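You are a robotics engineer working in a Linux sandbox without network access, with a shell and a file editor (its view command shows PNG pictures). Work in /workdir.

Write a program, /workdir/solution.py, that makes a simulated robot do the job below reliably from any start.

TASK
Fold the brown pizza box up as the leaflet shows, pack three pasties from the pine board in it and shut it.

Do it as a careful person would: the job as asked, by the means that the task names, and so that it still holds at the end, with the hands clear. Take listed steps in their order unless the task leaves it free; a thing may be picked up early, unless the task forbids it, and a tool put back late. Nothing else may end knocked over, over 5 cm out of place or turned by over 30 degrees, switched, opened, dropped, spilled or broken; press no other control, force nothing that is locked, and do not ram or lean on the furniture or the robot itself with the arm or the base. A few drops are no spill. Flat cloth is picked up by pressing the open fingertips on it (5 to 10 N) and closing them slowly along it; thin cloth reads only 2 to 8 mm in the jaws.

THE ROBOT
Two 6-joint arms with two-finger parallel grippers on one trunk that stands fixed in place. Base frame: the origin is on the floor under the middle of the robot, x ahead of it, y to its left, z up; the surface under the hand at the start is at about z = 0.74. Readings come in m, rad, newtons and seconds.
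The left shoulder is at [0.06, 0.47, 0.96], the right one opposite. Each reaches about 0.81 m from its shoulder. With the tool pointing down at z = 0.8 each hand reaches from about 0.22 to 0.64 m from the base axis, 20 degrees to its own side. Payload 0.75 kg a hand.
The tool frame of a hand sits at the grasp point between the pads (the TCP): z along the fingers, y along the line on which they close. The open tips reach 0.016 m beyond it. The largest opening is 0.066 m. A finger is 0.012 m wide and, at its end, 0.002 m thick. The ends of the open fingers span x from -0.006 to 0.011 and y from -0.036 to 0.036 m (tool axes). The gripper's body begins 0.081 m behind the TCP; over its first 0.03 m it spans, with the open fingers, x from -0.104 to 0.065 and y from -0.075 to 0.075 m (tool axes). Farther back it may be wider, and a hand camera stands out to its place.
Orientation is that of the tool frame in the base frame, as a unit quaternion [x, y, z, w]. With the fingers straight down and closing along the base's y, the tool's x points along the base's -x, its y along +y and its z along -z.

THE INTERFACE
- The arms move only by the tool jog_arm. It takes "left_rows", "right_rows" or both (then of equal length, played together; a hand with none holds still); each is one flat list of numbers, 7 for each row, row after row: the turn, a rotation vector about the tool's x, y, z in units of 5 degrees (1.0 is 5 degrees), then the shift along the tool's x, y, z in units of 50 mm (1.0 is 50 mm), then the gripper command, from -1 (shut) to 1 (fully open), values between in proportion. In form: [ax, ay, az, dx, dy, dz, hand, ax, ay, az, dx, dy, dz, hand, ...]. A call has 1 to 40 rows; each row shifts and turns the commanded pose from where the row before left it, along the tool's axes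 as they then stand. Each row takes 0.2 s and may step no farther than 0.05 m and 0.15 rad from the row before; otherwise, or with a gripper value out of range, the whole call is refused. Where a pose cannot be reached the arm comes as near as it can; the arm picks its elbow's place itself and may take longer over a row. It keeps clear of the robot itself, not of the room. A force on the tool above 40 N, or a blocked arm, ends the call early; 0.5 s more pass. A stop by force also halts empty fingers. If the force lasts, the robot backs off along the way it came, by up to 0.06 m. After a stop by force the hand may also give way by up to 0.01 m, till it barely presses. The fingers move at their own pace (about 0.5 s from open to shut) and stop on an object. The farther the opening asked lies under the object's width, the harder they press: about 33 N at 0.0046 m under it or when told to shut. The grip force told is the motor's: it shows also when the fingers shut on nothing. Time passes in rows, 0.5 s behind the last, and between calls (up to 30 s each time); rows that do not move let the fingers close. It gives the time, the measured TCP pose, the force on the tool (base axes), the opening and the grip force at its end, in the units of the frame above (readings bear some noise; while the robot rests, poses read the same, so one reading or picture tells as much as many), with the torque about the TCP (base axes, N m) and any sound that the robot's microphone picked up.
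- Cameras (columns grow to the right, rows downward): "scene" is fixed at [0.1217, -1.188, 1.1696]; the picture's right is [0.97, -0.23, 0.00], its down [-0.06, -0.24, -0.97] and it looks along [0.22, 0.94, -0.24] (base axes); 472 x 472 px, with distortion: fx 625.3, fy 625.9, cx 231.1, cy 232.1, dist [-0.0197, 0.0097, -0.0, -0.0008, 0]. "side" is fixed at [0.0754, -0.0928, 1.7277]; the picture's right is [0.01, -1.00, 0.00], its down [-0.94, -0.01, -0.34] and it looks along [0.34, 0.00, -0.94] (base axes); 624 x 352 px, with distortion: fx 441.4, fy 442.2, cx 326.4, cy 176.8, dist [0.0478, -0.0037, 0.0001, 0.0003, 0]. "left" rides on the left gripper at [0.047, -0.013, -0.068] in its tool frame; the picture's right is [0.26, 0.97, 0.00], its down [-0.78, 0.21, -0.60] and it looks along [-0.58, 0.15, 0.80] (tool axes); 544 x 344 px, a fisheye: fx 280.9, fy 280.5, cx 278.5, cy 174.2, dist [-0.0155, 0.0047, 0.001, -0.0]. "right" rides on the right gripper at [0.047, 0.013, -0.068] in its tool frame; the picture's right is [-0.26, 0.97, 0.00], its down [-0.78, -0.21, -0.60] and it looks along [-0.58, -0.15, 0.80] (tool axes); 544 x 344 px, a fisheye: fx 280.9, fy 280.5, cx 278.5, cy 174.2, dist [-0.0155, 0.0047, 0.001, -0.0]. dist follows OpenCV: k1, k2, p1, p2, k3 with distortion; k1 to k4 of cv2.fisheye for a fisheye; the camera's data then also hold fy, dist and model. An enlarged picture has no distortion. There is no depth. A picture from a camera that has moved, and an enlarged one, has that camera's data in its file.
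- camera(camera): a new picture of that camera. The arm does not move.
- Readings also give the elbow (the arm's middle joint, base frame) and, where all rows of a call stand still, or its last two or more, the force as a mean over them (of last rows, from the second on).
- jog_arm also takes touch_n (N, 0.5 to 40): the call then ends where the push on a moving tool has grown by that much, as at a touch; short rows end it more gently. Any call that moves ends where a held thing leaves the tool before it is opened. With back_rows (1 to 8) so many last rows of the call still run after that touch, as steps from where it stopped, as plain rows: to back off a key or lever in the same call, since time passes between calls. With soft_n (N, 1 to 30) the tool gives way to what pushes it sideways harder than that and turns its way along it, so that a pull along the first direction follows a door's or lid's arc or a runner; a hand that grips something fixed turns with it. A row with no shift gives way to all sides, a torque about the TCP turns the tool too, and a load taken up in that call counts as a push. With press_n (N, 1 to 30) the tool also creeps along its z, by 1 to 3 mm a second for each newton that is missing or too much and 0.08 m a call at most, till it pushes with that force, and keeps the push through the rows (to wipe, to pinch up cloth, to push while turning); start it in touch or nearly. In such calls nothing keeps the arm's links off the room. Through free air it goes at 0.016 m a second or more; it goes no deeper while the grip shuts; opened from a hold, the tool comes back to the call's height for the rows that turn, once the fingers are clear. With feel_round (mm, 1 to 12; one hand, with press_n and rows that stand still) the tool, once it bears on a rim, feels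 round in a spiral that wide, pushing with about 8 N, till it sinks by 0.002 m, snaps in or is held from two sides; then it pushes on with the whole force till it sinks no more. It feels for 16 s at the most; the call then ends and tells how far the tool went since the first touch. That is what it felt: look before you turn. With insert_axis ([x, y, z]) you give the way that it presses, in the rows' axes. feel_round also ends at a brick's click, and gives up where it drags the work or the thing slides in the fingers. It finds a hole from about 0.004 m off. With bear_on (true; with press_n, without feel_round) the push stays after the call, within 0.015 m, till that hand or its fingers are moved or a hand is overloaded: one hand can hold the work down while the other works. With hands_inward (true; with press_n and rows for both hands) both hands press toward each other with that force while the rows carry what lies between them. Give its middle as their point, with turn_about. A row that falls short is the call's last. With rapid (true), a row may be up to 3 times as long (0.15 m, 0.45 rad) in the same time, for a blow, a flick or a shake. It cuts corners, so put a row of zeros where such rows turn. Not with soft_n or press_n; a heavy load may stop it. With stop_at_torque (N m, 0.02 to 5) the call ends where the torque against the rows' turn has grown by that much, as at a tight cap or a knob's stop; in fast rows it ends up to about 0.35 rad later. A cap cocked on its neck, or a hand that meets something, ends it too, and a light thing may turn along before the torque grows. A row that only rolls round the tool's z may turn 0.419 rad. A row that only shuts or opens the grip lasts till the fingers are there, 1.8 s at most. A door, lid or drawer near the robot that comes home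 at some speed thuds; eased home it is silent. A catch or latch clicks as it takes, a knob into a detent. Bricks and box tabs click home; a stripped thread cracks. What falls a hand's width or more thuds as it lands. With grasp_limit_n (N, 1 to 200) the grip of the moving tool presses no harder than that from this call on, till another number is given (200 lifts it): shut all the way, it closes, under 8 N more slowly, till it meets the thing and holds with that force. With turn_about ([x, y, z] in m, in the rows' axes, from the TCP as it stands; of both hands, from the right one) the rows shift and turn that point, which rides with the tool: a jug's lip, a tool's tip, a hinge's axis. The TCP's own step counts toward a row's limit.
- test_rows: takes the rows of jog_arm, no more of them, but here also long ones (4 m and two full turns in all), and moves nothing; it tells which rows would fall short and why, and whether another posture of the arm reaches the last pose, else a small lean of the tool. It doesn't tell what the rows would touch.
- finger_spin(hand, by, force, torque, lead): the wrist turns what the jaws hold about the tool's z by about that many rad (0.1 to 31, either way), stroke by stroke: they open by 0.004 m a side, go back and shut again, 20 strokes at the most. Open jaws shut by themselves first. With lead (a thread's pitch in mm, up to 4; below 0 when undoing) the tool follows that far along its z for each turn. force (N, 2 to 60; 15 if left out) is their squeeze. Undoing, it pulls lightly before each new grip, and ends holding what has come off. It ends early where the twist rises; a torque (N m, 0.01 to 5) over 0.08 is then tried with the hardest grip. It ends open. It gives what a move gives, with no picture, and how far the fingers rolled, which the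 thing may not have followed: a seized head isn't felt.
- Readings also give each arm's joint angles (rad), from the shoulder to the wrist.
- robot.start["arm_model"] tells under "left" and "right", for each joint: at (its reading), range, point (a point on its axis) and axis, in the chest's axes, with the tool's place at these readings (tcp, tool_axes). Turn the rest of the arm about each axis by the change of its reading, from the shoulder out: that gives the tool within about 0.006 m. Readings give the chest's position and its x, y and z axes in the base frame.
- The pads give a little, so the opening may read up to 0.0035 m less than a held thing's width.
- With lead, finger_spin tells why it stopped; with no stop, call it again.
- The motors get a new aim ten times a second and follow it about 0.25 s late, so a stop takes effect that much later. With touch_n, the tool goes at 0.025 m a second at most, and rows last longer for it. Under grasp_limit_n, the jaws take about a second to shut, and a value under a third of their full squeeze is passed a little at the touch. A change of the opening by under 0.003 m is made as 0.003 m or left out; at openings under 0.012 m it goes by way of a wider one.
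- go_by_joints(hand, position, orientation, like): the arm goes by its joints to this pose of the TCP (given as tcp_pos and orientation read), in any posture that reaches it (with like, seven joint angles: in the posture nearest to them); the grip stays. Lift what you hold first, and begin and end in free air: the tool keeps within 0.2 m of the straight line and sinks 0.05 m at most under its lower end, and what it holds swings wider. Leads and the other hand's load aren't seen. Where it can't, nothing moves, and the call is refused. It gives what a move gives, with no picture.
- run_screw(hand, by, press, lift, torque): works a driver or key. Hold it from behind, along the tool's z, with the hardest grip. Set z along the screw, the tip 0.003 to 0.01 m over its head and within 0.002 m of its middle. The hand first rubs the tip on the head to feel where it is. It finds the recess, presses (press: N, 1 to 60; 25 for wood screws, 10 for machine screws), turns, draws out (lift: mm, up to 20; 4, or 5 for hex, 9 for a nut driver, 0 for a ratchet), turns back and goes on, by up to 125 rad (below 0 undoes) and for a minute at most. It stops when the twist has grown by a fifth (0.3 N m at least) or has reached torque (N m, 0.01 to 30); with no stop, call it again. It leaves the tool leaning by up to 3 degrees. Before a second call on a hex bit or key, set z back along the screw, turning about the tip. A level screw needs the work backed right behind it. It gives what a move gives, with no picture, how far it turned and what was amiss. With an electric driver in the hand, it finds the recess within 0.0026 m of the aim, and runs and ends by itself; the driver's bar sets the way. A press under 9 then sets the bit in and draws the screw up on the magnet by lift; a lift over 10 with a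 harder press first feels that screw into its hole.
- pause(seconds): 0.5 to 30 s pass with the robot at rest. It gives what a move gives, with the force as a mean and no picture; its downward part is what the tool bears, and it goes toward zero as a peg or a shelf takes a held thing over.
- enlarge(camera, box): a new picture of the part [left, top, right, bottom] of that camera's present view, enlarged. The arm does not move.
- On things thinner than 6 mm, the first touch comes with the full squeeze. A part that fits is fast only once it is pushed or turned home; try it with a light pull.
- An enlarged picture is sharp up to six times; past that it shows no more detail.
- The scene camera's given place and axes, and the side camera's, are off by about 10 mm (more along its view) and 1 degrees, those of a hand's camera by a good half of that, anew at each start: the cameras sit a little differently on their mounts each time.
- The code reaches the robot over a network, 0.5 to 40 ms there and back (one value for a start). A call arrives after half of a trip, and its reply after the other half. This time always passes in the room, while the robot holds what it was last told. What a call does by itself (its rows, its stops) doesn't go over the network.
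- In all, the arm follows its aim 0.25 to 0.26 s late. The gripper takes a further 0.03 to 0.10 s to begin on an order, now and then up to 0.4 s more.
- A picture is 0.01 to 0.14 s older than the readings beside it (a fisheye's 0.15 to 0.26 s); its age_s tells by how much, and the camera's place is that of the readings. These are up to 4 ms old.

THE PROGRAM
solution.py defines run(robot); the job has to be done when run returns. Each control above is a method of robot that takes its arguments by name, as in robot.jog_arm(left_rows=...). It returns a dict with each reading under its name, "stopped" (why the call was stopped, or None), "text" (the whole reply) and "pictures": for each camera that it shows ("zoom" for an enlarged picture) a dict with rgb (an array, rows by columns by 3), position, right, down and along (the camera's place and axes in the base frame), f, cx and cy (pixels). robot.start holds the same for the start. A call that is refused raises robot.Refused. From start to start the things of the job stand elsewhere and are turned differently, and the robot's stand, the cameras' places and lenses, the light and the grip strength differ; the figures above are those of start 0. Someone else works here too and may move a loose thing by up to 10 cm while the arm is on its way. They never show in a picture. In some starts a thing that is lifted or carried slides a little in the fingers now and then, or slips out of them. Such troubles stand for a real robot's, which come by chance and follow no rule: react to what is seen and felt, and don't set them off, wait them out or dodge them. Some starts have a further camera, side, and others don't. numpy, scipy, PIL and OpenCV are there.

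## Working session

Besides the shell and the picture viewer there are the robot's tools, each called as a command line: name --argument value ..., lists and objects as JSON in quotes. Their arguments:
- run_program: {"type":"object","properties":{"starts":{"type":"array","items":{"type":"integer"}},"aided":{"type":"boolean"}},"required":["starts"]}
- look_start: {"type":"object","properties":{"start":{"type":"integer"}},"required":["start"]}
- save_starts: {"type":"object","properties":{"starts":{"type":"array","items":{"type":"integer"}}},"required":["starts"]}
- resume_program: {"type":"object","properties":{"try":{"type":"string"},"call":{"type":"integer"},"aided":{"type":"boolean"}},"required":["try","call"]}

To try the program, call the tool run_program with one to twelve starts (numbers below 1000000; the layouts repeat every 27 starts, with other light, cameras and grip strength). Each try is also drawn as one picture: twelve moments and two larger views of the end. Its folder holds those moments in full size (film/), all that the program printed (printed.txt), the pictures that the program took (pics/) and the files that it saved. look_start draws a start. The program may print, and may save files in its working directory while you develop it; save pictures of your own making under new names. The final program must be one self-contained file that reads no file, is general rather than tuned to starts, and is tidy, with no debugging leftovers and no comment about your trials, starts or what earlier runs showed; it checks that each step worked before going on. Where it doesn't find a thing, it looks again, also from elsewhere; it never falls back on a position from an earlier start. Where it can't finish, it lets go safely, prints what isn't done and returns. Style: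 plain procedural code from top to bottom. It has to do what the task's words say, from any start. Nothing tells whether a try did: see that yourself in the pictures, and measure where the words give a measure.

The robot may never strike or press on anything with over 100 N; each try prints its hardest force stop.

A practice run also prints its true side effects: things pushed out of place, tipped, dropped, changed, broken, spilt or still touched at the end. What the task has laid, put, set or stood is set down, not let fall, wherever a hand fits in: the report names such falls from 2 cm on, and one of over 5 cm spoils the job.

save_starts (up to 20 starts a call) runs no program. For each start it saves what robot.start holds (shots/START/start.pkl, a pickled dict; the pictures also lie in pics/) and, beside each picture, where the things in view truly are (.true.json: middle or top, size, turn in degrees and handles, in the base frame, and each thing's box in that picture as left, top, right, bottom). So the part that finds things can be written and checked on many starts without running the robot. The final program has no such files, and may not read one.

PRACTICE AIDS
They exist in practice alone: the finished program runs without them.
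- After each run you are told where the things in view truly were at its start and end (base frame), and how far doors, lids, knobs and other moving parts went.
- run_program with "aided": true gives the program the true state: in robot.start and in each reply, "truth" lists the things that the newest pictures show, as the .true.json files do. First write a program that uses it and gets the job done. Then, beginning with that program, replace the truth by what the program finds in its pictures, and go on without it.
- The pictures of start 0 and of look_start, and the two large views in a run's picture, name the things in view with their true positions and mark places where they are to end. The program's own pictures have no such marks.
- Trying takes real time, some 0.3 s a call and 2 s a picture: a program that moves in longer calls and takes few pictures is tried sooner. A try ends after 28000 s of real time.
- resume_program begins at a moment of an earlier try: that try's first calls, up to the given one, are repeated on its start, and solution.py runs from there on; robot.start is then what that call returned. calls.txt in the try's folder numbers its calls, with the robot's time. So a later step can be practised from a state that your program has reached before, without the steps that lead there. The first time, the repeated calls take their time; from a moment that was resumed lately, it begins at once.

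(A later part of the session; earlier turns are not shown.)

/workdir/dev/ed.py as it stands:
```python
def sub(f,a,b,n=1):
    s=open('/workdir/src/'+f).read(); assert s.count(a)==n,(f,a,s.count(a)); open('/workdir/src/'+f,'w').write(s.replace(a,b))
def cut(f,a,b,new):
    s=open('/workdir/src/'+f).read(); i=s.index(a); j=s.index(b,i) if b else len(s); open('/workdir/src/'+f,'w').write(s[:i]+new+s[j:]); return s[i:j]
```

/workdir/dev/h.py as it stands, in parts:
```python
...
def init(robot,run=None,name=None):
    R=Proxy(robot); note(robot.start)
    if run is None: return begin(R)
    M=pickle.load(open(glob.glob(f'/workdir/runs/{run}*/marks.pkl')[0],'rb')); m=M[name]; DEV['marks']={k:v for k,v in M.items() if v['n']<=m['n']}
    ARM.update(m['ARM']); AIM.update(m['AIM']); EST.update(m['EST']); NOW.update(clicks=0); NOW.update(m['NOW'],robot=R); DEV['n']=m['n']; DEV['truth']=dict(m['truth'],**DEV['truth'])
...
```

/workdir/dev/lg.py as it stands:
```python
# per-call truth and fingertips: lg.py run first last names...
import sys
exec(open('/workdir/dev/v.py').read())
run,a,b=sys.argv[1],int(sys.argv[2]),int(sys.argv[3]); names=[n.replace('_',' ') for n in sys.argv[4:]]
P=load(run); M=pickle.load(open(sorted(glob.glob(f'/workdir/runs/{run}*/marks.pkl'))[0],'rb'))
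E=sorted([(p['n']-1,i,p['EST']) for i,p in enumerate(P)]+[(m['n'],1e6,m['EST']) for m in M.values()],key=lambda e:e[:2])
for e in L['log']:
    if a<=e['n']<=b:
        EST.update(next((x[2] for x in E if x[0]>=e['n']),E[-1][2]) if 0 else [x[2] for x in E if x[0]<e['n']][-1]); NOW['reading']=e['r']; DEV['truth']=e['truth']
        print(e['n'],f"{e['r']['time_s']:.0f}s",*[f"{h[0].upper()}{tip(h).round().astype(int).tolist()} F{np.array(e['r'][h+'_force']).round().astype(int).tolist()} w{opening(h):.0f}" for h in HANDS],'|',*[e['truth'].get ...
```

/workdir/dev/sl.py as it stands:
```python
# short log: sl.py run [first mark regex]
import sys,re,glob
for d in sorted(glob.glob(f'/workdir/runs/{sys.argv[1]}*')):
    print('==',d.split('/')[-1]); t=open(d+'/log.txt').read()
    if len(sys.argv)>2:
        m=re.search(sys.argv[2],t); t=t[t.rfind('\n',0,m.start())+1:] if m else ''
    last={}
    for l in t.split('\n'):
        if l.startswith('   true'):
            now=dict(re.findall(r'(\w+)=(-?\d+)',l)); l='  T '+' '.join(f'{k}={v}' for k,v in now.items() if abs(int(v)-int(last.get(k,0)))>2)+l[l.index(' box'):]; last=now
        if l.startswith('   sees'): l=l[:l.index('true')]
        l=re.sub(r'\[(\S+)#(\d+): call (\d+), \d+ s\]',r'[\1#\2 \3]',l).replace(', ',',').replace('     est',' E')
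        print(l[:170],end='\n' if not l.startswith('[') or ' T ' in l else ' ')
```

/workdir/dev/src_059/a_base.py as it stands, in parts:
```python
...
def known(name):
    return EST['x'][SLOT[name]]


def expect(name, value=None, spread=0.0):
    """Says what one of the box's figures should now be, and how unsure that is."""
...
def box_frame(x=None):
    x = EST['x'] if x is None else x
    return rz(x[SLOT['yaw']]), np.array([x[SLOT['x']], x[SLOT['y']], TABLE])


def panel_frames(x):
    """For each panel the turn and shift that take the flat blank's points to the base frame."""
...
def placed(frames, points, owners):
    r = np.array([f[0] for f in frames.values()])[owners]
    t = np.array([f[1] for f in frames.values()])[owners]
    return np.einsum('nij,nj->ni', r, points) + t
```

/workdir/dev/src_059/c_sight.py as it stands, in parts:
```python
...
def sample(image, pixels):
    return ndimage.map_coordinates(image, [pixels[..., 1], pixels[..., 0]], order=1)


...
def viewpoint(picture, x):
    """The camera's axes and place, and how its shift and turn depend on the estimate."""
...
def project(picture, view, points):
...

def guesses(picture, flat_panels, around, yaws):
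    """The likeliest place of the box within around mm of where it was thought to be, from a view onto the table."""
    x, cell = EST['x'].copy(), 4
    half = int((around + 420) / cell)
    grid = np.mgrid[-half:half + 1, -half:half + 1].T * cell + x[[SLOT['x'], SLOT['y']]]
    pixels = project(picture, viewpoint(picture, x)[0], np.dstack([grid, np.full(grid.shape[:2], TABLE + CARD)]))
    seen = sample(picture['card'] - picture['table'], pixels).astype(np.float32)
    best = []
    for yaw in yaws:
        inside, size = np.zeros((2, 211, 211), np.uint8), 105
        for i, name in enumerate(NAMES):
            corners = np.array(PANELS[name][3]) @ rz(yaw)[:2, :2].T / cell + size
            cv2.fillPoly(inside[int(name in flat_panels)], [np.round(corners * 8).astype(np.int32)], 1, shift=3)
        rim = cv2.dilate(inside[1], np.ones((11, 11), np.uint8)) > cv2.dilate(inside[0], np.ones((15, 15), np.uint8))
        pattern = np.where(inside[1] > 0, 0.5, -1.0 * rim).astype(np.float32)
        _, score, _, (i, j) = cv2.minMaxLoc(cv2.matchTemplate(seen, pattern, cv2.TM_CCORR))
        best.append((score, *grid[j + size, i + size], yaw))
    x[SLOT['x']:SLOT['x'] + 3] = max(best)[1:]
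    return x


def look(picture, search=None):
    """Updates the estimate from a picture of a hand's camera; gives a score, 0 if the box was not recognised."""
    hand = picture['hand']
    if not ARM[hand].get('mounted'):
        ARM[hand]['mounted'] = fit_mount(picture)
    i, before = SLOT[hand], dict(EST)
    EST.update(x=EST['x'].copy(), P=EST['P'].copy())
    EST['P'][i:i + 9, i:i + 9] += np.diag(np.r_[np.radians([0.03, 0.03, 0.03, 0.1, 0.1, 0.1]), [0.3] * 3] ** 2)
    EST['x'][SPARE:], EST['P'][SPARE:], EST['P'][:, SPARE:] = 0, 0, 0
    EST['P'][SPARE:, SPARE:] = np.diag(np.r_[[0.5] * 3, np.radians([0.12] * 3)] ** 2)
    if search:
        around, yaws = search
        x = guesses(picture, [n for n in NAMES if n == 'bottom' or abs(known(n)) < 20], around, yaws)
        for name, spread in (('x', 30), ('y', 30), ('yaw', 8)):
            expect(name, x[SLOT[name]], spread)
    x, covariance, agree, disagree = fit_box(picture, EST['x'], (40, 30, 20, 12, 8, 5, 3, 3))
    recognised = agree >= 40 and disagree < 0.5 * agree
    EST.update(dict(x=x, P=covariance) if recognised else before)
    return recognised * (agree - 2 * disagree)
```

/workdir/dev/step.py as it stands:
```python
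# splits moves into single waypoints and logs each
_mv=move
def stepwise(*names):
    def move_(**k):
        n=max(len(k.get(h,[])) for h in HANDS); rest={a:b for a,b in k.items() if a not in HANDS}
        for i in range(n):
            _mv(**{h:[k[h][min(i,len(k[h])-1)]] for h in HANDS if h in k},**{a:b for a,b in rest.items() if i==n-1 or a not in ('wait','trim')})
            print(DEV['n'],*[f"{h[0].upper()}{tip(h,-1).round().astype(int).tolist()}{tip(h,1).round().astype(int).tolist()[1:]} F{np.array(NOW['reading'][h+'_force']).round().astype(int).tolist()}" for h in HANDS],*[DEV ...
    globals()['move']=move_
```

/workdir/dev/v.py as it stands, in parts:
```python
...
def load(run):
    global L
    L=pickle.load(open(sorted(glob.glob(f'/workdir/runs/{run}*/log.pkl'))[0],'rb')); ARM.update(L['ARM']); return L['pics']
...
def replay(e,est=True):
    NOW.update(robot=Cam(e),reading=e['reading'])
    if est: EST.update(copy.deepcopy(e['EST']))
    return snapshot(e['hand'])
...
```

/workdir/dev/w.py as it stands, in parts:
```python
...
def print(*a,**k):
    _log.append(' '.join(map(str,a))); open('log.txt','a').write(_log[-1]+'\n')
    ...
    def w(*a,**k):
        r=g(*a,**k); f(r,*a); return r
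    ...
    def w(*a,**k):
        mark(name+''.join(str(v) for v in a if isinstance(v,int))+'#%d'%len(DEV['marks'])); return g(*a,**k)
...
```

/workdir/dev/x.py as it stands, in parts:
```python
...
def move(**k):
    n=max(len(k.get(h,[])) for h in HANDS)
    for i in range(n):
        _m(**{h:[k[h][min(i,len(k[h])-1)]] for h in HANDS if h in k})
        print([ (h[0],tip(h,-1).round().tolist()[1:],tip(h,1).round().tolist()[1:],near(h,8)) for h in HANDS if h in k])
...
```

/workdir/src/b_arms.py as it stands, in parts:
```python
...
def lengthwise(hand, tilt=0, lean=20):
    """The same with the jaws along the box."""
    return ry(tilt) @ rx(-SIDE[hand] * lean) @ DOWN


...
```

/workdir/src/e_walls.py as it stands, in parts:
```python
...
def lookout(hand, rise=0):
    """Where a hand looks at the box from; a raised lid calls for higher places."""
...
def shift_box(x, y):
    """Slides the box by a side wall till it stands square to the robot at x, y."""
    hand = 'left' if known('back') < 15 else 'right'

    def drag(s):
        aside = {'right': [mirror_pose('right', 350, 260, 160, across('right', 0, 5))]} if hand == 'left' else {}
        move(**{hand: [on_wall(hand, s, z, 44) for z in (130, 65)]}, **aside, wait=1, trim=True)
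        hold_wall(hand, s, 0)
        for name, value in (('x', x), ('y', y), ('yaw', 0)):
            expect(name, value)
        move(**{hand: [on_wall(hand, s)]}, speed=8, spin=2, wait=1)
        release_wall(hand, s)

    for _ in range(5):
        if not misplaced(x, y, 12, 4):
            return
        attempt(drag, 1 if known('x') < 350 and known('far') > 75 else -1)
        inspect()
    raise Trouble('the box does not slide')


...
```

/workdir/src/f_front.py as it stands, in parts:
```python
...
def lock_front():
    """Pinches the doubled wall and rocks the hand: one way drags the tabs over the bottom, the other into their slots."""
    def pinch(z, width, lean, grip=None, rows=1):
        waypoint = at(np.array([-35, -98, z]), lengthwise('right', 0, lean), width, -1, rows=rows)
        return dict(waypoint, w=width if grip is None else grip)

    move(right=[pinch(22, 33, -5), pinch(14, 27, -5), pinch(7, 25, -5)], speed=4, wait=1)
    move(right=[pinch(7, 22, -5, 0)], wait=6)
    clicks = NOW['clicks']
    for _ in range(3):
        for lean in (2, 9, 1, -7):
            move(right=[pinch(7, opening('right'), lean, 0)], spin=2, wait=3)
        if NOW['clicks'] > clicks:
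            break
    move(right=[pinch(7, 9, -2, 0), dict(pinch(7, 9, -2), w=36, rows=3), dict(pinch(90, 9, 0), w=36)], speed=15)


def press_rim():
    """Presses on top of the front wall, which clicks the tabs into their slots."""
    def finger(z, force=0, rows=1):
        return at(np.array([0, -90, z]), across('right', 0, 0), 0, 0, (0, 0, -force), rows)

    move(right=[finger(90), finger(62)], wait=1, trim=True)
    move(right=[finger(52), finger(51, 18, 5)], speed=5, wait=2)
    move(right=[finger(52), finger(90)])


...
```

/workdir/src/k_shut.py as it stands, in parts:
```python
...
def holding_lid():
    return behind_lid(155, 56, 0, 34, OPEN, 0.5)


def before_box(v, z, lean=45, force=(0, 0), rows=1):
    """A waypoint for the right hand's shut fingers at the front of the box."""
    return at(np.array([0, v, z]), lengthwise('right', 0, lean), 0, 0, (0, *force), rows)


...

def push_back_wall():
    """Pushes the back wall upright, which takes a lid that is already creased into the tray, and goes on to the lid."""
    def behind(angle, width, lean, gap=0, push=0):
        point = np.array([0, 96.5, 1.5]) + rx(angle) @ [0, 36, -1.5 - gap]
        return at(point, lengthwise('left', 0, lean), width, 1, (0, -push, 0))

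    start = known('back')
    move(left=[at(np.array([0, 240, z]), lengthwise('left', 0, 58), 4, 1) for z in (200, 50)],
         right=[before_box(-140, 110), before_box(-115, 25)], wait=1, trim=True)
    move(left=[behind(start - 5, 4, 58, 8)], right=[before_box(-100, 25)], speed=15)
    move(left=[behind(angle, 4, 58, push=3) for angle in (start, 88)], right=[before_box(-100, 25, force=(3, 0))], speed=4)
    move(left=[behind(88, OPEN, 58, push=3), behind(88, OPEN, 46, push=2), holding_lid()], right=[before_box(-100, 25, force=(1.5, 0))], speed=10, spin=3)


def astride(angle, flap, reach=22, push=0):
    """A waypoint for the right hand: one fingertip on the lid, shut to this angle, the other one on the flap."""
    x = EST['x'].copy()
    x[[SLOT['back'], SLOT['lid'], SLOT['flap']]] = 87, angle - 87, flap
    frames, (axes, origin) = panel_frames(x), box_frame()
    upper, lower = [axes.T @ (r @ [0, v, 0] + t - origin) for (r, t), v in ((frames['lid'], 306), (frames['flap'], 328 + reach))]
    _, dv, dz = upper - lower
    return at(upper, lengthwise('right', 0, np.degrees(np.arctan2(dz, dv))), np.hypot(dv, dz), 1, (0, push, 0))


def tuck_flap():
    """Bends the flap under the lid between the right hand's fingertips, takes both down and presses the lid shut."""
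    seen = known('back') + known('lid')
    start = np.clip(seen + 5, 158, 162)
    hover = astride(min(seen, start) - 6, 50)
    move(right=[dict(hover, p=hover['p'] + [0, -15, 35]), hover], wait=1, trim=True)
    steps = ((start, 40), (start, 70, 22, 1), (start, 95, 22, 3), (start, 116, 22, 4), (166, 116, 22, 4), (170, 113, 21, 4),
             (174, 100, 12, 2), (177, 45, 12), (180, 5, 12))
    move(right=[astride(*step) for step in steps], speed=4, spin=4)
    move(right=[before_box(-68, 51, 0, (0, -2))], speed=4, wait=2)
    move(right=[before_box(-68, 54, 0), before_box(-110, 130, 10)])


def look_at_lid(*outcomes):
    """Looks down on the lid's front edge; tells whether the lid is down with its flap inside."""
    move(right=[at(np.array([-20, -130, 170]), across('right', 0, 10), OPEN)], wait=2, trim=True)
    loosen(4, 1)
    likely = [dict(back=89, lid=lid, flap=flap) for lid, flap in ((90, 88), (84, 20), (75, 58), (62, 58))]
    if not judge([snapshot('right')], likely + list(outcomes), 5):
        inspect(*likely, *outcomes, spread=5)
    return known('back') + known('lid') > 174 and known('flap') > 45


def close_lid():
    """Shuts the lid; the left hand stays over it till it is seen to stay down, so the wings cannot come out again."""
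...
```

```bash
cd /workdir; python - <<'E'
exec(open('dev/ed.py').read())
cut('k_shut.py','def push_back_wall','def astride','''def push_back_wall():
    """Pushes the back wall upright, which takes a lid that is already creased into the tray, and goes on to the lid."""
    def behind(angle, width, lean, gap=0, push=0):
        point = np.array([0, 96.5, 1.5]) + rx(angle) @ [0, 41, -1.5 - gap]
        return at(point, lengthwise('left', 0, lean), width, 1, (0, -push, 0))

    start = known('back')
    move(left=[at(np.array([0, 240, z]), lengthwise('left', 0, 58), 18, 1) for z in (200, 50)],
         right=[before_box(-140, 110), before_box(-115, 25)], wait=1, trim=True)
    move(left=[behind(start - 5, 18, 58, 18)], right=[before_box(-100, 25)], speed=15)
    move(left=[behind(start, 18, 58, 8, 1), behind(87, 18, 58, push=2)], right=[before_box(-100, 25, force=(2, 0))], speed=4)
    move(left=[behind(87, OPEN, 58, push=2), behind(87, OPEN, 46, push=1), holding_lid()],
         right=[before_box(-100, 25, force=(1, 0))], speed=10, spin=3)


''')
E
cat > solution.py <<'E'
exec(open('/workdir/dev/h.py').read()); exec(open('/workdir/dev/w.py').read()); exec(open('/workdir/dev/step.py').read())
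@guarded
def run(robot):
    init(robot,'063_start5','shut#31'); stepwise('back','lid','flap')
    close_lid(); move(left=[lookout('left')]); print(look_at_lid())
E
```

```text
(no output)
```

resume_program --try "063_start5" --call 328 --aided true

```text
start 5: the program ran to its end; ended at 728 s after 51 calls; force stops 0; side effects: none; picture: runs/064_start5/film.png
truly, at the start (base frame, m): brown pizza box middle [0.423, 0.028, 0.741], turned 24.0 degrees; pasty middle [0.372, -0.309, 0.764], turned -108.0 degrees; brown pizza box inside top [0.422, 0.03, 0.743], turned 24.0 degrees; pasty middle [0.445, -0.341, 0.764], turned -119.0 degrees; pasty middle [0.519, -0.373, 0.764], turned -111.0 degrees; pine board middle [0.445, -0.341, 0.746], turned -114.0 degrees; brown pizza box left front ear middle [0.366, -0.13, 0.741], turned to -0.0 degrees (shut 90.0, open 0.0); brown pizza box inner wall middle [0.493, -0.132, 0.741], turned to 0.0 degrees (shut 90.0, open 0.0); brown pizza box wall top middle [0.482, -0.107, 0.741], turned to -0.0 degrees (shut 90.0, open 0.0); brown pizza box left side middle [0.317, -0.018, 0.741], turned to 0.0 degrees (shut 90.0, open 0.0); brown pizza box front wall middle [0.471, -0.082, 0.741], turned to -0.0 degrees (shut 90.0, open 0.0); brown pizza box left back ear middle [0.269, 0.092, 0.741], turned to 0.0 degrees (shut 90.0, open 0.0); brown pizza box back wall middle [0.374, 0.139, 0.741], turned to -0.0 degrees (shut 90.0, open 0.0); brown pizza box left lid wing middle [0.23, 0.206, 0.741], turned to 0.0 degrees (shut 90.0, open 0.0); brown pizza box right front ear middle [0.577, -0.038, 0.741], turned to -0.0 degrees (shut 90.0, open 0.0); brown pizza box lid middle [0.328, 0.245, 0.741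], turned to 0.0 degrees (shut 90.0, open 0.0)
truly, at the end (base frame, m): brown pizza box middle [0.387, -0.046, 0.741], turned 1.0 degrees; pasty middle [0.353, -0.073, 0.755], turned -89.0 degrees; brown pizza box inside top [0.387, -0.044, 0.743], turned 1.0 degrees; pasty middle [0.421, -0.071, 0.755], turned -89.0 degrees; pasty middle [0.384, 0.009, 0.755], turned -180.0 degrees; brown pizza box wall top middle [0.389, -0.14, 0.79], turned to 83.5 degrees (shut 90.0, open 0.0); brown pizza box front wall middle [0.389, -0.143, 0.766], turned to 89.4 degrees (shut 90.0, open 0.0); brown pizza box inner wall middle [0.389, -0.136, 0.767], turned to 95.6 degrees (shut 90.0, open 0.0); brown pizza box lid flap middle [0.388, -0.131, 0.763], turned to 85.2 degrees (shut 90.0, open 0.0); brown pizza box lid middle [0.386, -0.039, 0.786], turned to 94.5 degrees (shut 90.0, open 0.0); brown pizza box left lid wing middle [0.301, -0.043, 0.767], turned to 94.2 degrees (shut 90.0, open 0.0); brown pizza box left side middle [0.295, -0.048, 0.766], turned to 89.6 degrees (shut 90.0, open 0.0); brown pizza box right lid wing middle [0.472, -0.04, 0.767], turned to 94.8 degrees (shut 90.0, open 0.0); brown pizza box right side middle [0.478, -0.044, 0.766], turned to 89.6 degrees (shut 90.0, open 0.0); pine board middle [0.443, -0.34, 0.746], turned -114.0 degrees; brown pizza box left back ear middle [0.32, 0.046, 0.766], turned to 89.4 degrees (shut 90.0, open 0.0)
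truly, parts that move: brown pizza box left front ear turns from 90 (shut) to 0 (open) degrees: -0 at the start, -0 to -0 on the way, -0 at the end; brown pizza box inner wall turns from 90 (shut) to 0 (open) degrees: 0 at the start, 0 to 95.6 on the way, 95.6 at the end; brown pizza box wall top turns from 90 (shut) to 0 (open) degrees: -0 at the start, -0 to 83.9 on the way, 83.5 at the end; brown pizza box left side turns from 90 (shut) to 0 (open) degrees: 0 at the start, 0 to 89.6 on the way, 89.6 at the end; brown pizza box front wall turns from 90 (shut) to 0 (open) degrees: -0 at the start, -0 to 89.5 on the way, 89.4 at the end; brown pizza box left back ear turns from 90 (shut) to 0 (open) degrees: 0 at the start, 0 to 89.6 on the way, 89.4 at the end; brown pizza box back wall turns from 90 (shut) to 0 (open) degrees: -0 at the start, -0 to 89.8 on the way, 87.5 at the end; brown pizza box left lid wing turns from 90 (shut) to 0 (open) degrees: 0 at the start, 0 to 94.2 on the way, 94.2 at the end
True
[end: call 379, 728 s]
   true fr=89 ri=84 in=96 ba=88 li=94 fl=85 ne=90 nfe=90 nbe=89 nw=94 fa=90 ffe=90 fbe=89 fw=95 box 387,-46,1 est 386.0,-47.3,1.7
```

```bash
cd /workdir; python dev/sl.py 064 > /tmp/o; head -42 /tmp/o
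```

```text
== 064_start5
[push_back_wall#32 328] 329 L[1,229,214][238,199] F[5,0,0] R[-1,-140,109][-140,109] F[2,0,3] 51.4 48.9 64.0 box 383,-51,1
330 L[-2,227,63][237,47] F[-4,2,3] R[-2,-117,24][-117,24] F[-4,-3,3] 51.4 48.9 64.0 box 383,-51,1
331 L[1,130,32][140,17] F[-4,2,3] R[-1,-100,24][-100,24] F[-4,-3,4] 51.4 48.9 64.0 box 383,-51,1
332 L[0,122,41][132,25] F[-1,2,-5] R[-1,-97,25][-97,25] F[-3,-3,2] 62.8 48.2 64.0 box 383,-50,1
333 L[1,91,57][100,41] F[0,1,-4] R[-1,-96,25][-96,25] F[-4,-3,1] 89.8 54.0 64.0 box 383,-50,1
334 L[1,66,96][102,40] F[0,3,-5] R[-1,-96,25][-96,25] F[-2,-3,2] 87.1 53.2 63.9 box 383,-50,1
335 L[2,56,90][102,42] F[0,2,-5] R[-1,-96,25][-96,25] F[-2,-3,3] 86.7 53.3 63.8 box 383,-50,1
336 L[5,48,77][102,40] F[-5,4,2] R[-1,-96,25][-96,25] F[-2,-2,2] 86.5 68.3 63.8 box 383,-50,1
337 L[5,48,76][102,40] F[-5,5,1] R[2,-149,40][-149,40] F[5,1,-6] 86.2 69.3 63.8 box 383,-50,1
338 L[5,48,76][102,40] F[-5,4,2] R[1,-167,151][-167,151] F[0,0,-4] 86.2 69.3 63.8 box 383,-50,1
339 L[5,47,76][102,40] F[-4,4,3] R[13,-127,170][-128,170] F[-2,0,-4] 86.3 69.3 63.8 box 384,-50,1
  T fr=89 ri=84 in=95 ba=86 li=69 fl=64 ne=89 nfe=90 nbe=89 nw=94 fa=89 ffe=90 fbe=89 fw=95 box 384,-50,1 est 383.2,-49.7,1.3
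 E 340  back=83 flap=59 lid=72 [(164,51),(165,51),(249,0),(246,0)]
341 L[6,48,76][103,40] F[3,-2,1] R[14,-126,170][-127,170] F[-1,-1,-3] 86.3 69.3 63.8 box 384,-50,1
[tuck_flap#32 341] 342 L[6,48,76][103,40] F[2,-2,-1] R[0,-93,175][-53,171] F[0,0,0] 86.0 69.6 63.8 box 384,-50,1
343 L[6,48,76][103,40] F[2,-1,0] R[0,-77,140][-38,136] F[-5,-7,-1] 86.0 69.6 63.8 box 384,-50,1
344 L[6,48,76][103,40] F[2,-2,0] R[0,-95,106][-52,106] F[5,8,-1] 86.8 74.5 63.8 box 383,-50,1
345 L[6,49,76][103,40] F[2,-1,-1] R[-1,-88,97][-52,107] F[8,6,-1] 85.9 75.7 63.8 box 383,-50,1
346 L[6,49,76][103,39] F[0,0,1] R[-2,-78,93][-50,108] F[7,2,-2] 85.4 75.6 90.6 box 383,-50,1
347 L[6,49,76][103,39] F[0,2,0] R[-2,-71,93][-51,109] F[3,-3,4] 85.4 75.6 107.4 box 383,-49,1
348 L[6,49,76][104,39] F[1,0,0] R[-2,-73,75][-55,92] F[1,-1,3] 86.2 80.9 107.9 box 383,-49,1
349 L[6,49,76][104,39] F[0,1,0] R[-3,-75,63][-57,81] F[2,-3,3] 86.6 84.3 103.4 box 383,-48,0
350 L[6,49,76][104,40] F[1,0,0] R[-5,-81,57][-59,68] F[-4,-3,2] 87.0 88.2 89.9 box 382,-48,0
351 L[6,49,76][104,40] F[1,1,0] R[-2,-93,54][-60,62] F[-6,-4,4] 87.2 90.0 88.9 box 382,-49,0
352 L[6,49,76][104,40] F[1,0,-1] R[-1,-94,55][-60,56] F[-5,-5,7] 87.4 92.1 87.5 box 382,-49,0
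353 L[9,52,76][107,39] F[2,2,0] R[4,-79,50][-79,50] F[-3,-8,4] 89.5 91.6 88.5 box 386,-43,1
354 L[10,52,76][107,39] F[1,2,0] R[4,-79,51][-79,51] F[2,-2,-5] 88.4 92.1 87.8 box 386,-44,1
355 L[8,52,76][106,39] F[1,0,1] R[2,-111,131][-111,131] F[6,5,-2] 87.3 91.8 87.7 box 386,-45,1
356 L[8,51,76][106,39] F[1,1,0] R[13,-132,170][-132,169] F[5,4,-1] 87.3 91.8 87.7 box 386,-45,1
  T li=92 fl=88 box 386,-45,1 est 384.8,-44.1,1.4
 E 357  back=84 flap=19 lid=91 [(202,0),(219,0),(209,0),(217,0)]
358 L[5,48,75][103,39] F[6,-6,-4] R[11,-138,170][-138,169] F[5,4,-2] 87.3 91.8 87.7 box 386,-46,1
[tuck_flap#33 358] 359 L[5,49,76][103,39] F[4,-4,-3] R[0,-102,150][-62,151] F[-3,-3,0] 87.3 91.8 87.7 box 386,-46,1
360 L[5,49,76][103,39] F[4,-5,-3] R[-1,-87,117][-47,117] F[-4,-6,0] 87.3 91.8 87.7 box 386,-46,1
361 L[5,49,76][103,40] F[5,-4,-4] R[-1,-98,94][-55,95] F[5,5,0] 87.3 91.8 87.7 box 386,-46,1
362 L[5,49,76][103,40] F[3,-4,-3] R[-2,-88,90][-53,101] F[7,5,-2] 87.3 91.8 87.7 box 386,-46,1
363 L[5,49,77][103,40] F[3,-4,-3] R[-6,-75,87][-48,102] F[6,4,-3] 87.3 91.8 87.7 box 386,-46,1
364 L[5,49,77][103,40] F[3,-3,-3] R[-8,-66,86][-46,102] F[1,0,3] 87.3 91.8 87.7 box 386,-46,1
365 L[5,49,77][103,41] F[2,-3,-2] R[-8,-69,74][-51,91] F[1,2,2] 87.3 91.8 87.7 box 386,-46,1
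366 L[5,49,78][104,41] F[2,-3,-2] R[-9,-70,62][-52,80] F[2,1,3] 87.3 91.8 87.7 box 386,-46,1
367 L[5,49,78][104,41] F[3,-2,-2] R[-5,-81,56][-58,68] F[-6,-4,2] 87.4 92.5 87.1 box 386,-46,1
```

```bash
cd /workdir; for s in 1 2 4 5; do n=$(grep -m1 -o 'press_rim#[0-9]*: call [0-9]*' runs/062_start$s/log.txt | grep -o '[0-9]*$'); python dev/lg.py 062_start$s $((n+1)) $((n+3)) front rim inner | sed 's/L\[[^R]*R/R/'| cut -c1-170; echo; done; for s in 1 2 4 5; do n=$(grep -m1 -o 'lock_front#[0-9]*: call [0-9]*' runs/062_start$s/log.txt | grep -o '[0-9]*$'); python dev/lg.py 062_start$s $((n)) $((n+15)) front rim inner | sed 's/L\[[^R]*R/R/'| awk '/w36/{print;exit}{print}'; echo; done
```

```text
187 352s R[1, -91, 60] F[-3, -5, 1] w0 | 89.5 79.0 100.0 box 389,21,0
188 354s R[1, -90, 48] F[2, -1, 18] w0 | 89.5 86.4 92.8 box 389,21,0
189 355s R[2, -88, 93] F[0, 0, -5] w0 | 89.4 86.9 92.3 box 389,20,0

162 315s R[-1, -92, 62] F[-3, -4, 1] w0 | 89.5 79.7 99.3 box 403,17,0
163 318s R[-1, -90, 49] F[1, 2, 20] w0 | 89.8 88.2 90.9 box 403,17,0
164 319s R[0, -90, 91] F[1, 0, -4] w0 | 89.4 88.9 90.2 box 403,17,0

153 298s R[-3, -93, 59] F[-2, -2, 3] w0 | 89.5 79.5 99.5 box 403,18,1
154 300s R[0, -90, 49] F[-3, -2, 22] w0 | 90.3 88.5 90.7 box 403,18,1
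155 301s R[3, -88, 91] F[1, 1, -4] w0 | 89.4 88.5 90.6 box 403,18,1

159 308s R[-4, -90, 59] F[-4, -5, 2] w0 | 89.5 78.3 100.7 box 398,23,2
160 310s R[1, -90, 49] F[3, 5, 20] w0 | 89.6 83.9 95.2 box 398,23,2
161 311s R[3, -88, 95] F[1, 2, -4] w0 | 89.4 84.2 94.9 box 398,23,2

167 311s R[-36, -81, 28] F[-2, -2, 6] w30 | 90.0 97.5 33.2 box 391,24,2
168 313s R[-30, -82, 15] F[1, 0, 10] w26 | 90.5 98.0 54.2 box 393,26,2
169 315s R[-29, -84, 15] F[5, 6, 1] w21 | 89.2 96.1 62.4 box 393,27,3
170 317s R[-29, -85, 17] F[4, 6, 2] w19 | 88.7 94.7 65.1 box 393,27,3
171 319s R[-29, -85, 18] F[5, 6, 2] w18 | 88.7 92.6 68.0 box 393,27,3
172 321s R[-30, -85, 17] F[-6, -9, 10] w19 | 88.7 92.5 68.2 box 393,26,2
173 323s R[-30, -84, 16] F[-8, -12, 10] w20 | 90.5 86.4 74.6 box 393,26,2
174 325s R[-29, -87, 17] F[3, 1, 1] w15 | 88.8 78.1 90.1 box 393,26,2
175 327s R[-29, -88, 17] F[5, 5, 1] w11 | 89.7 69.6 108.3 box 393,26,2
176 329s R[-29, -89, 16] F[-4, -7, 9] w9 | 89.8 69.8 108.3 box 393,26,2
177 332s R[-30, -89, 15] F[-4, -7, 7] w10 | 90.5 68.7 109.6 box 393,26,2
178 334s R[-30, -89, 15] F[6, 7, -2] w9 | 90.0 69.9 110.1 box 393,26,2
179 336s R[-31, -89, 15] F[6, 7, 0] w11 | 89.8 68.7 109.3 box 393,25,2
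180 338s R[-32, -91, 14] F[-7, -12, 8] w9 | 89.9 69.5 109.1 box 392,24,1
181 340s R[-31, -91, 13] F[-6, -11, 6] w9 | 90.5 79.4 101.0 box 393,25,2
182 342s R[-35, -90, 93] F[1, 2, -3] w36 | 89.5 79.0 100.0 box 392,24,1

148 288s R[-36, -82, 26] F[4, 5, 0] w30 | 89.7 96.9 36.6 box 400,19,1
149 289s R[-34, -83, 22] F[-1, -1, 1] w30 | 90.4 96.5 45.3 box 401,19,1
150 292s R[-32, -86, 15] F[-3, -6, 2] w22 | 90.3 95.2 62.2 box 402,19,1
151 293s R[-30, -86, 12] F[1, -4, 9] w24 | 90.5 92.5 65.5 box 403,19,1
152 295s R[-29, -89, 12] F[2, -2, 1] w16 | 90.6 74.0 94.4 box 404,20,1
153 297s R[-28, -92, 13] F[7, 2, 0] w9 | 89.9 70.8 109.3 box 404,20,1
154 299s R[-30, -92, 13] F[8, 6, 0] w11 | 89.8 68.8 109.3 box 404,18,1
155 301s R[-32, -94, 12] F[-7, -11, 8] w8 | 89.6 79.8 100.7 box 403,17,0
156 303s R[-31, -94, 11] F[-7, -12, 7] w9 | 90.5 80.3 100.2 box 403,17,0
157 305s R[-39, -85, 92] F[0, 1, -4] w36 | 89.5 79.7 99.3 box 403,17,0

141 274s R[-38, -80, 26] F[-2, -3, 5] w30 | 87.8 92.4 45.3 box 404,21,2
142 276s R[-38, -82, 10] F[1, 0, 10] w26 | 88.9 96.6 62.1 box 404,21,2
143 278s R[-36, -89, 9] F[0, -2, 1] w9 | 90.4 70.5 109.6 box 405,22,2
144 280s R[-39, -90, 9] F[6, 9, -1] w8 | 90.0 69.4 110.7 box 404,20,1
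145 282s R[-40, -89, 9] F[7, 10, 0] w11 | 89.8 67.4 110.9 box 403,19,1
146 284s R[-41, -91, 8] F[-6, -8, 7] w8 | 89.7 78.8 101.7 box 403,18,1
147 286s R[-41, -91, 8] F[-8, -11, 8] w9 | 90.5 80.3 100.2 box 403,18,1
148 289s R[-40, -89, 87] F[0, 1, -4] w36 | 89.5 79.5 99.5 box 403,18,1

147 284s R[-37, -80, 27] F[-5, -6, 5] w28 | 88.4 81.6 56.9 box 399,24,3
148 286s R[-36, -81, 11] F[0, 0, 7] w26 | 89.7 93.5 64.6 box 399,24,3
149 288s R[-34, -88, 11] F[3, 3, 4] w9 | 90.4 68.9 111.1 box 400,26,3
150 290s R[-37, -89, 11] F[7, 8, -2] w8 | 90.3 63.5 116.3 box 398,24,2
151 292s R[-37, -88, 12] F[8, 11, 0] w10 | 90.3 60.0 118.2 box 398,23,2 tilt1 z1
152 294s R[-38, -89, 10] F[-6, -9, 5] w8 | 89.9 72.9 107.4 box 398,23,2
153 296s R[-38, -90, 10] F[-3, -5, 6] w9 | 90.5 79.9 100.6 box 398,23,2
154 298s R[-39, -89, 90] F[0, 0, -5] w35 | 89.5 78.3 100.7 box 398,23,2
155 301s R[-38, -88, 91] F[1, 1, -3] w35 | 89.5 78.3 100.7 box 398,23,2
156 305s R[-39, -166, 130] F[4, 5, -2] w66 | 89.5 78.3 100.7 box 398,23,2
159 308s R[-4, -90, 59] F[-4, -5, 2] w0 | 89.5 78.3 100.7 box 398,23,2
160 310s R[1, -90, 49] F[3, 5, 20] w0 | 89.6 83.9 95.2 box 398,23,2
161 311s R[3, -88, 95] F[1, 2, -4] w0 | 89.4 84.2 94.9 box 398,23,2
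162 313s R[-38, -167, 134] F[6, 6, -2] w66 | 89.4 84.2 94.9 box 398,23,2
```

```bash
cd /workdir; python - <<'E'
exec(open('dev/ed.py').read())
sub('f_front.py',"    move(right=[pinch(22, 33, -5), pinch(14, 27, -5), pinch(7, 25, -5)], speed=4, wait=1)\n    move(right=[pinch(7, 22, -5, 0)], wait=6)","    move(right=[pinch(22, 35, -5), pinch(14, 33, -5), pinch(5, 31, -5)], speed=4, wait=1)\n    move(right=[pinch(6, 26, -5, 0, 2)], wait=6)")
sub('f_front.py',"    for _ in range(3):\n        for lean","    for _ in range(5):\n        for lean")
sub('f_front.py',"finger(51, 18, 5)","finger(51, 24, 6)")
cut('k_shut.py',"    steps = ((start, 40)","def look_at_lid",'''    steps = ((start, 40), (start, 70, 22, 1), (start, 95, 22, 3), (start, 120, 22, 4), (166, 120, 22, 4), (170, 116, 21, 4),
             (174, 100, 12, 2), (177, 45, 10), (180.5, 0, 8))
    path = [astride(*step) for step in steps]
    move(right=path, speed=4, spin=4, wait=2)
    move(right=[dict(path[-1], p=path[-1]['p'] + shift) for shift in ([0, 0, 15], [0, -30, 80])], speed=15)


''')
sub('k_shut.py',"((90, 88), (84, 20), (75, 58), (62, 58))","((90, 88), (75, 60), (62, 60))")
sub('k_shut.py"'[:-1]," > 174 and known('flap') > 45"," > 174")
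sub('k_shut.py',"tells whether the lid is down with its flap inside","tells whether the lid is down")
cut('c_sight.py','def guesses','def look','''def guesses(picture, around, yaws):
    """The likeliest place of the box within around mm of where it was thought to be, from a view onto the table."""
    x, cell, size, view = EST['x'].copy(), 4, 105, viewpoint(picture, EST['x'])[0]
    half, eye, middle = around // cell + size, view[1], box_frame()[1][:2]
    grid = np.mgrid[-half:half + 1, -half:half + 1].T * cell + middle
    pixels = project(picture, view, np.dstack([grid, np.full(grid.shape[:2], TABLE)]))
    seen = sample(picture['card'] - picture['table'], pixels).astype(np.float32)
    best = []
    for yaw in yaws:
        x[SLOT['yaw']] = yaw
        points = placed(panel_frames(x), RING_POINTS, RING_OWNERS)
        nearness = np.minimum((points[:, 2:] - TABLE) / (eye[2] - TABLE), 0.8)
        cast = (eye[:2] + (points[:, :2] - eye[:2]) / (1 - nearness) - middle) / cell + size
        high, low = np.zeros((2, 2 * size + 1, 2 * size + 1), np.uint8)
        for i in range(len(NAMES)):
            layer = high if points[RING_OWNERS == i, 2].max() > TABLE + 70 else low
            cv2.fillPoly(layer, [np.round(cast[RING_OWNERS == i] * 8).astype(np.int32)], 1, shift=3)
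        rim = cv2.dilate(low, np.ones((11, 11), np.uint8)) > cv2.dilate(high, np.ones((15, 15), np.uint8))
        pattern = np.where(low > 0, 0.5, -1.0 * rim).astype(np.float32)
        _, score, _, (i, j) = cv2.minMaxLoc(cv2.matchTemplate(seen, pattern, cv2.TM_CCORR))
        best.append((score, *grid[j + size, i + size], yaw))
    return max(best)[1:]


''')
sub('c_sight.py',"""        around, yaws = search
        x = guesses(picture, [n for n in NAMES if n == 'bottom' or abs(known(n)) < 20], around, yaws)
        for name, spread in (('x', 30), ('y', 30), ('yaw', 8)):
            expect(name, x[SLOT[name]], spread)
""","""        for name, value, spread in zip(('x', 'y', 'yaw'), guesses(picture, *search), (30, 30, 8)):
            expect(name, value, spread)
""")
E
cat > dev/x.py <<'E'
import sys
exec(open('/workdir/dev/v.py').read())
rng=np.random.default_rng(0)
for run in sys.argv[1:]:
    P=load(run); out=[]
    for k,e in enumerate(P[:-1]):
        if k<10 or e['hand']!='right' or 'box' not in e['truth']: continue
        p=replay(e); EST.update(copy.deepcopy(P[k+1]['EST']) if P[k+1]['hand']=='left' or P[k+1]['n']>e['n']+1 else {})
        good=np.array([known('x'),known('y'),known('yaw')]); base=copy.deepcopy(EST)
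        if not look(p): out.append(f"{e['n']}:-"); continue
        good=np.array([known('x'),known('y'),known('yaw')]); base=copy.deepcopy(EST); res=''
        for t in range(4):
            EST.update(copy.deepcopy(base)); a=rng.uniform(0,6.28); d=np.r_[100*np.cos(a),100*np.sin(a),rng.uniform(-20,20)]
            EST['x'][30:33]+=d; s=look(p,(140,known('yaw')+np.arange(-32,33,4))); err=EST['x'][30:33]-good
            res+='.' if s>0 and np.abs(err).max()<5 else 'W' if s>0 else 'x'
        out.append(f"{e['n']}:{res}")
    print(run,*out)
E
(python dev/x.py 062_start2 > /tmp/o1 & python dev/x.py 062_start4 062_start5 > /tmp/o2; wait); cat /tmp/o1 /tmp/o2
```

```text
062_start2 20:.... 26:.... 32:.... 47:.... 57:- 65:.... 79:.... 89:.... 97:.... 107:.... 117:.... 127:.... 137:.... 161:.... 167:.... 180:.... 189:.... 198:.... 210:.... 218:.... 230:.... 238:.... 246:.... 255:- 263:.... 265:.... 267:.... 269:.... 283:.... 285:.... 287:.... 289:.... 302:.... 304:.... 306:.... 308:x... 321:.... 323:.... 330:.... 344:....
062_start4 20:.... 26:.... 41:.... 51:- 59:.... 73:.... 83:.... 91:.... 101:.... 111:.... 121:.... 131:.... 152:.... 158:.... 171:.... 180:..x. 189:.... 197:.... 205:.... 214:- 222:.... 224:.... 226:.... 228:.... 243:.... 245:.... 247:.... 249:.... 264:.... 266:.... 268:.... 270:.xx. 288:.... 290:.... 292:.... 294:xxx. 309:x..x 311:.... 318:.... 332:....
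062_start5 20:.... 26:.... 41:.... 46:.... 57:.... 65:.... 79:.... 87:.... 97:.... 107:.... 117:.... 127:.... 137:.... 158:.... 164:.... 177:x... 186:.... 195:.... 203:.... 211:.... 220:- 228:.... 230:.... 232:.... 234:.... 251:.... 253:.... 255:.... 257:x.x. 274:.... 276:.... 278:.... 280:- 294:.... 296:.... 303:....
```

```bash
cd /workdir; ls; ls src dev; wc -l src/*.py; ls runs | tail -5
```

```text
dev
leaf.png
m_scene0.png
m_scene1.png
m_scene2.png
m_side0.png
m_side1.png
m_side2.png
pics
runs
shots
solution.py
src
start0
summ.py
t.png
tops0.png
tops1.png
dev:
__pycache__
cal1.py
cal12.pkl
cal2.py
cal8.pkl
cam.py
crop.py
dev_solution.py
ed.py
f1.py
f2.py
geo.py
h.py
kin.py
lg.py
mont.py
mosaic.py
off.py
p.py
reach.py
sl.py
src_054
src_059
step.py
sysid.py
sysid2.py
sysid3.py
t1.py
t2.py
t3.py
t4.py
tops.py
true_poses.npy
v.py
vis.py
w.py
x.py

src:
a_base.py
b_arms.py
c_sight.py
d_start.py
e_walls.py
f_front.py
g_lid.py
i_pack.py
k_shut.py
m_run.py
  167 src/a_base.py
  220 src/b_arms.py
  247 src/c_sight.py
   73 src/d_start.py
  199 src/e_walls.py
   88 src/f_front.py
  118 src/g_lid.py
  112 src/i_pack.py
  106 src/k_shut.py
   26 src/m_run.py
 1356 total
062_start2
062_start4
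062_start5
063_start5
064_start5
```

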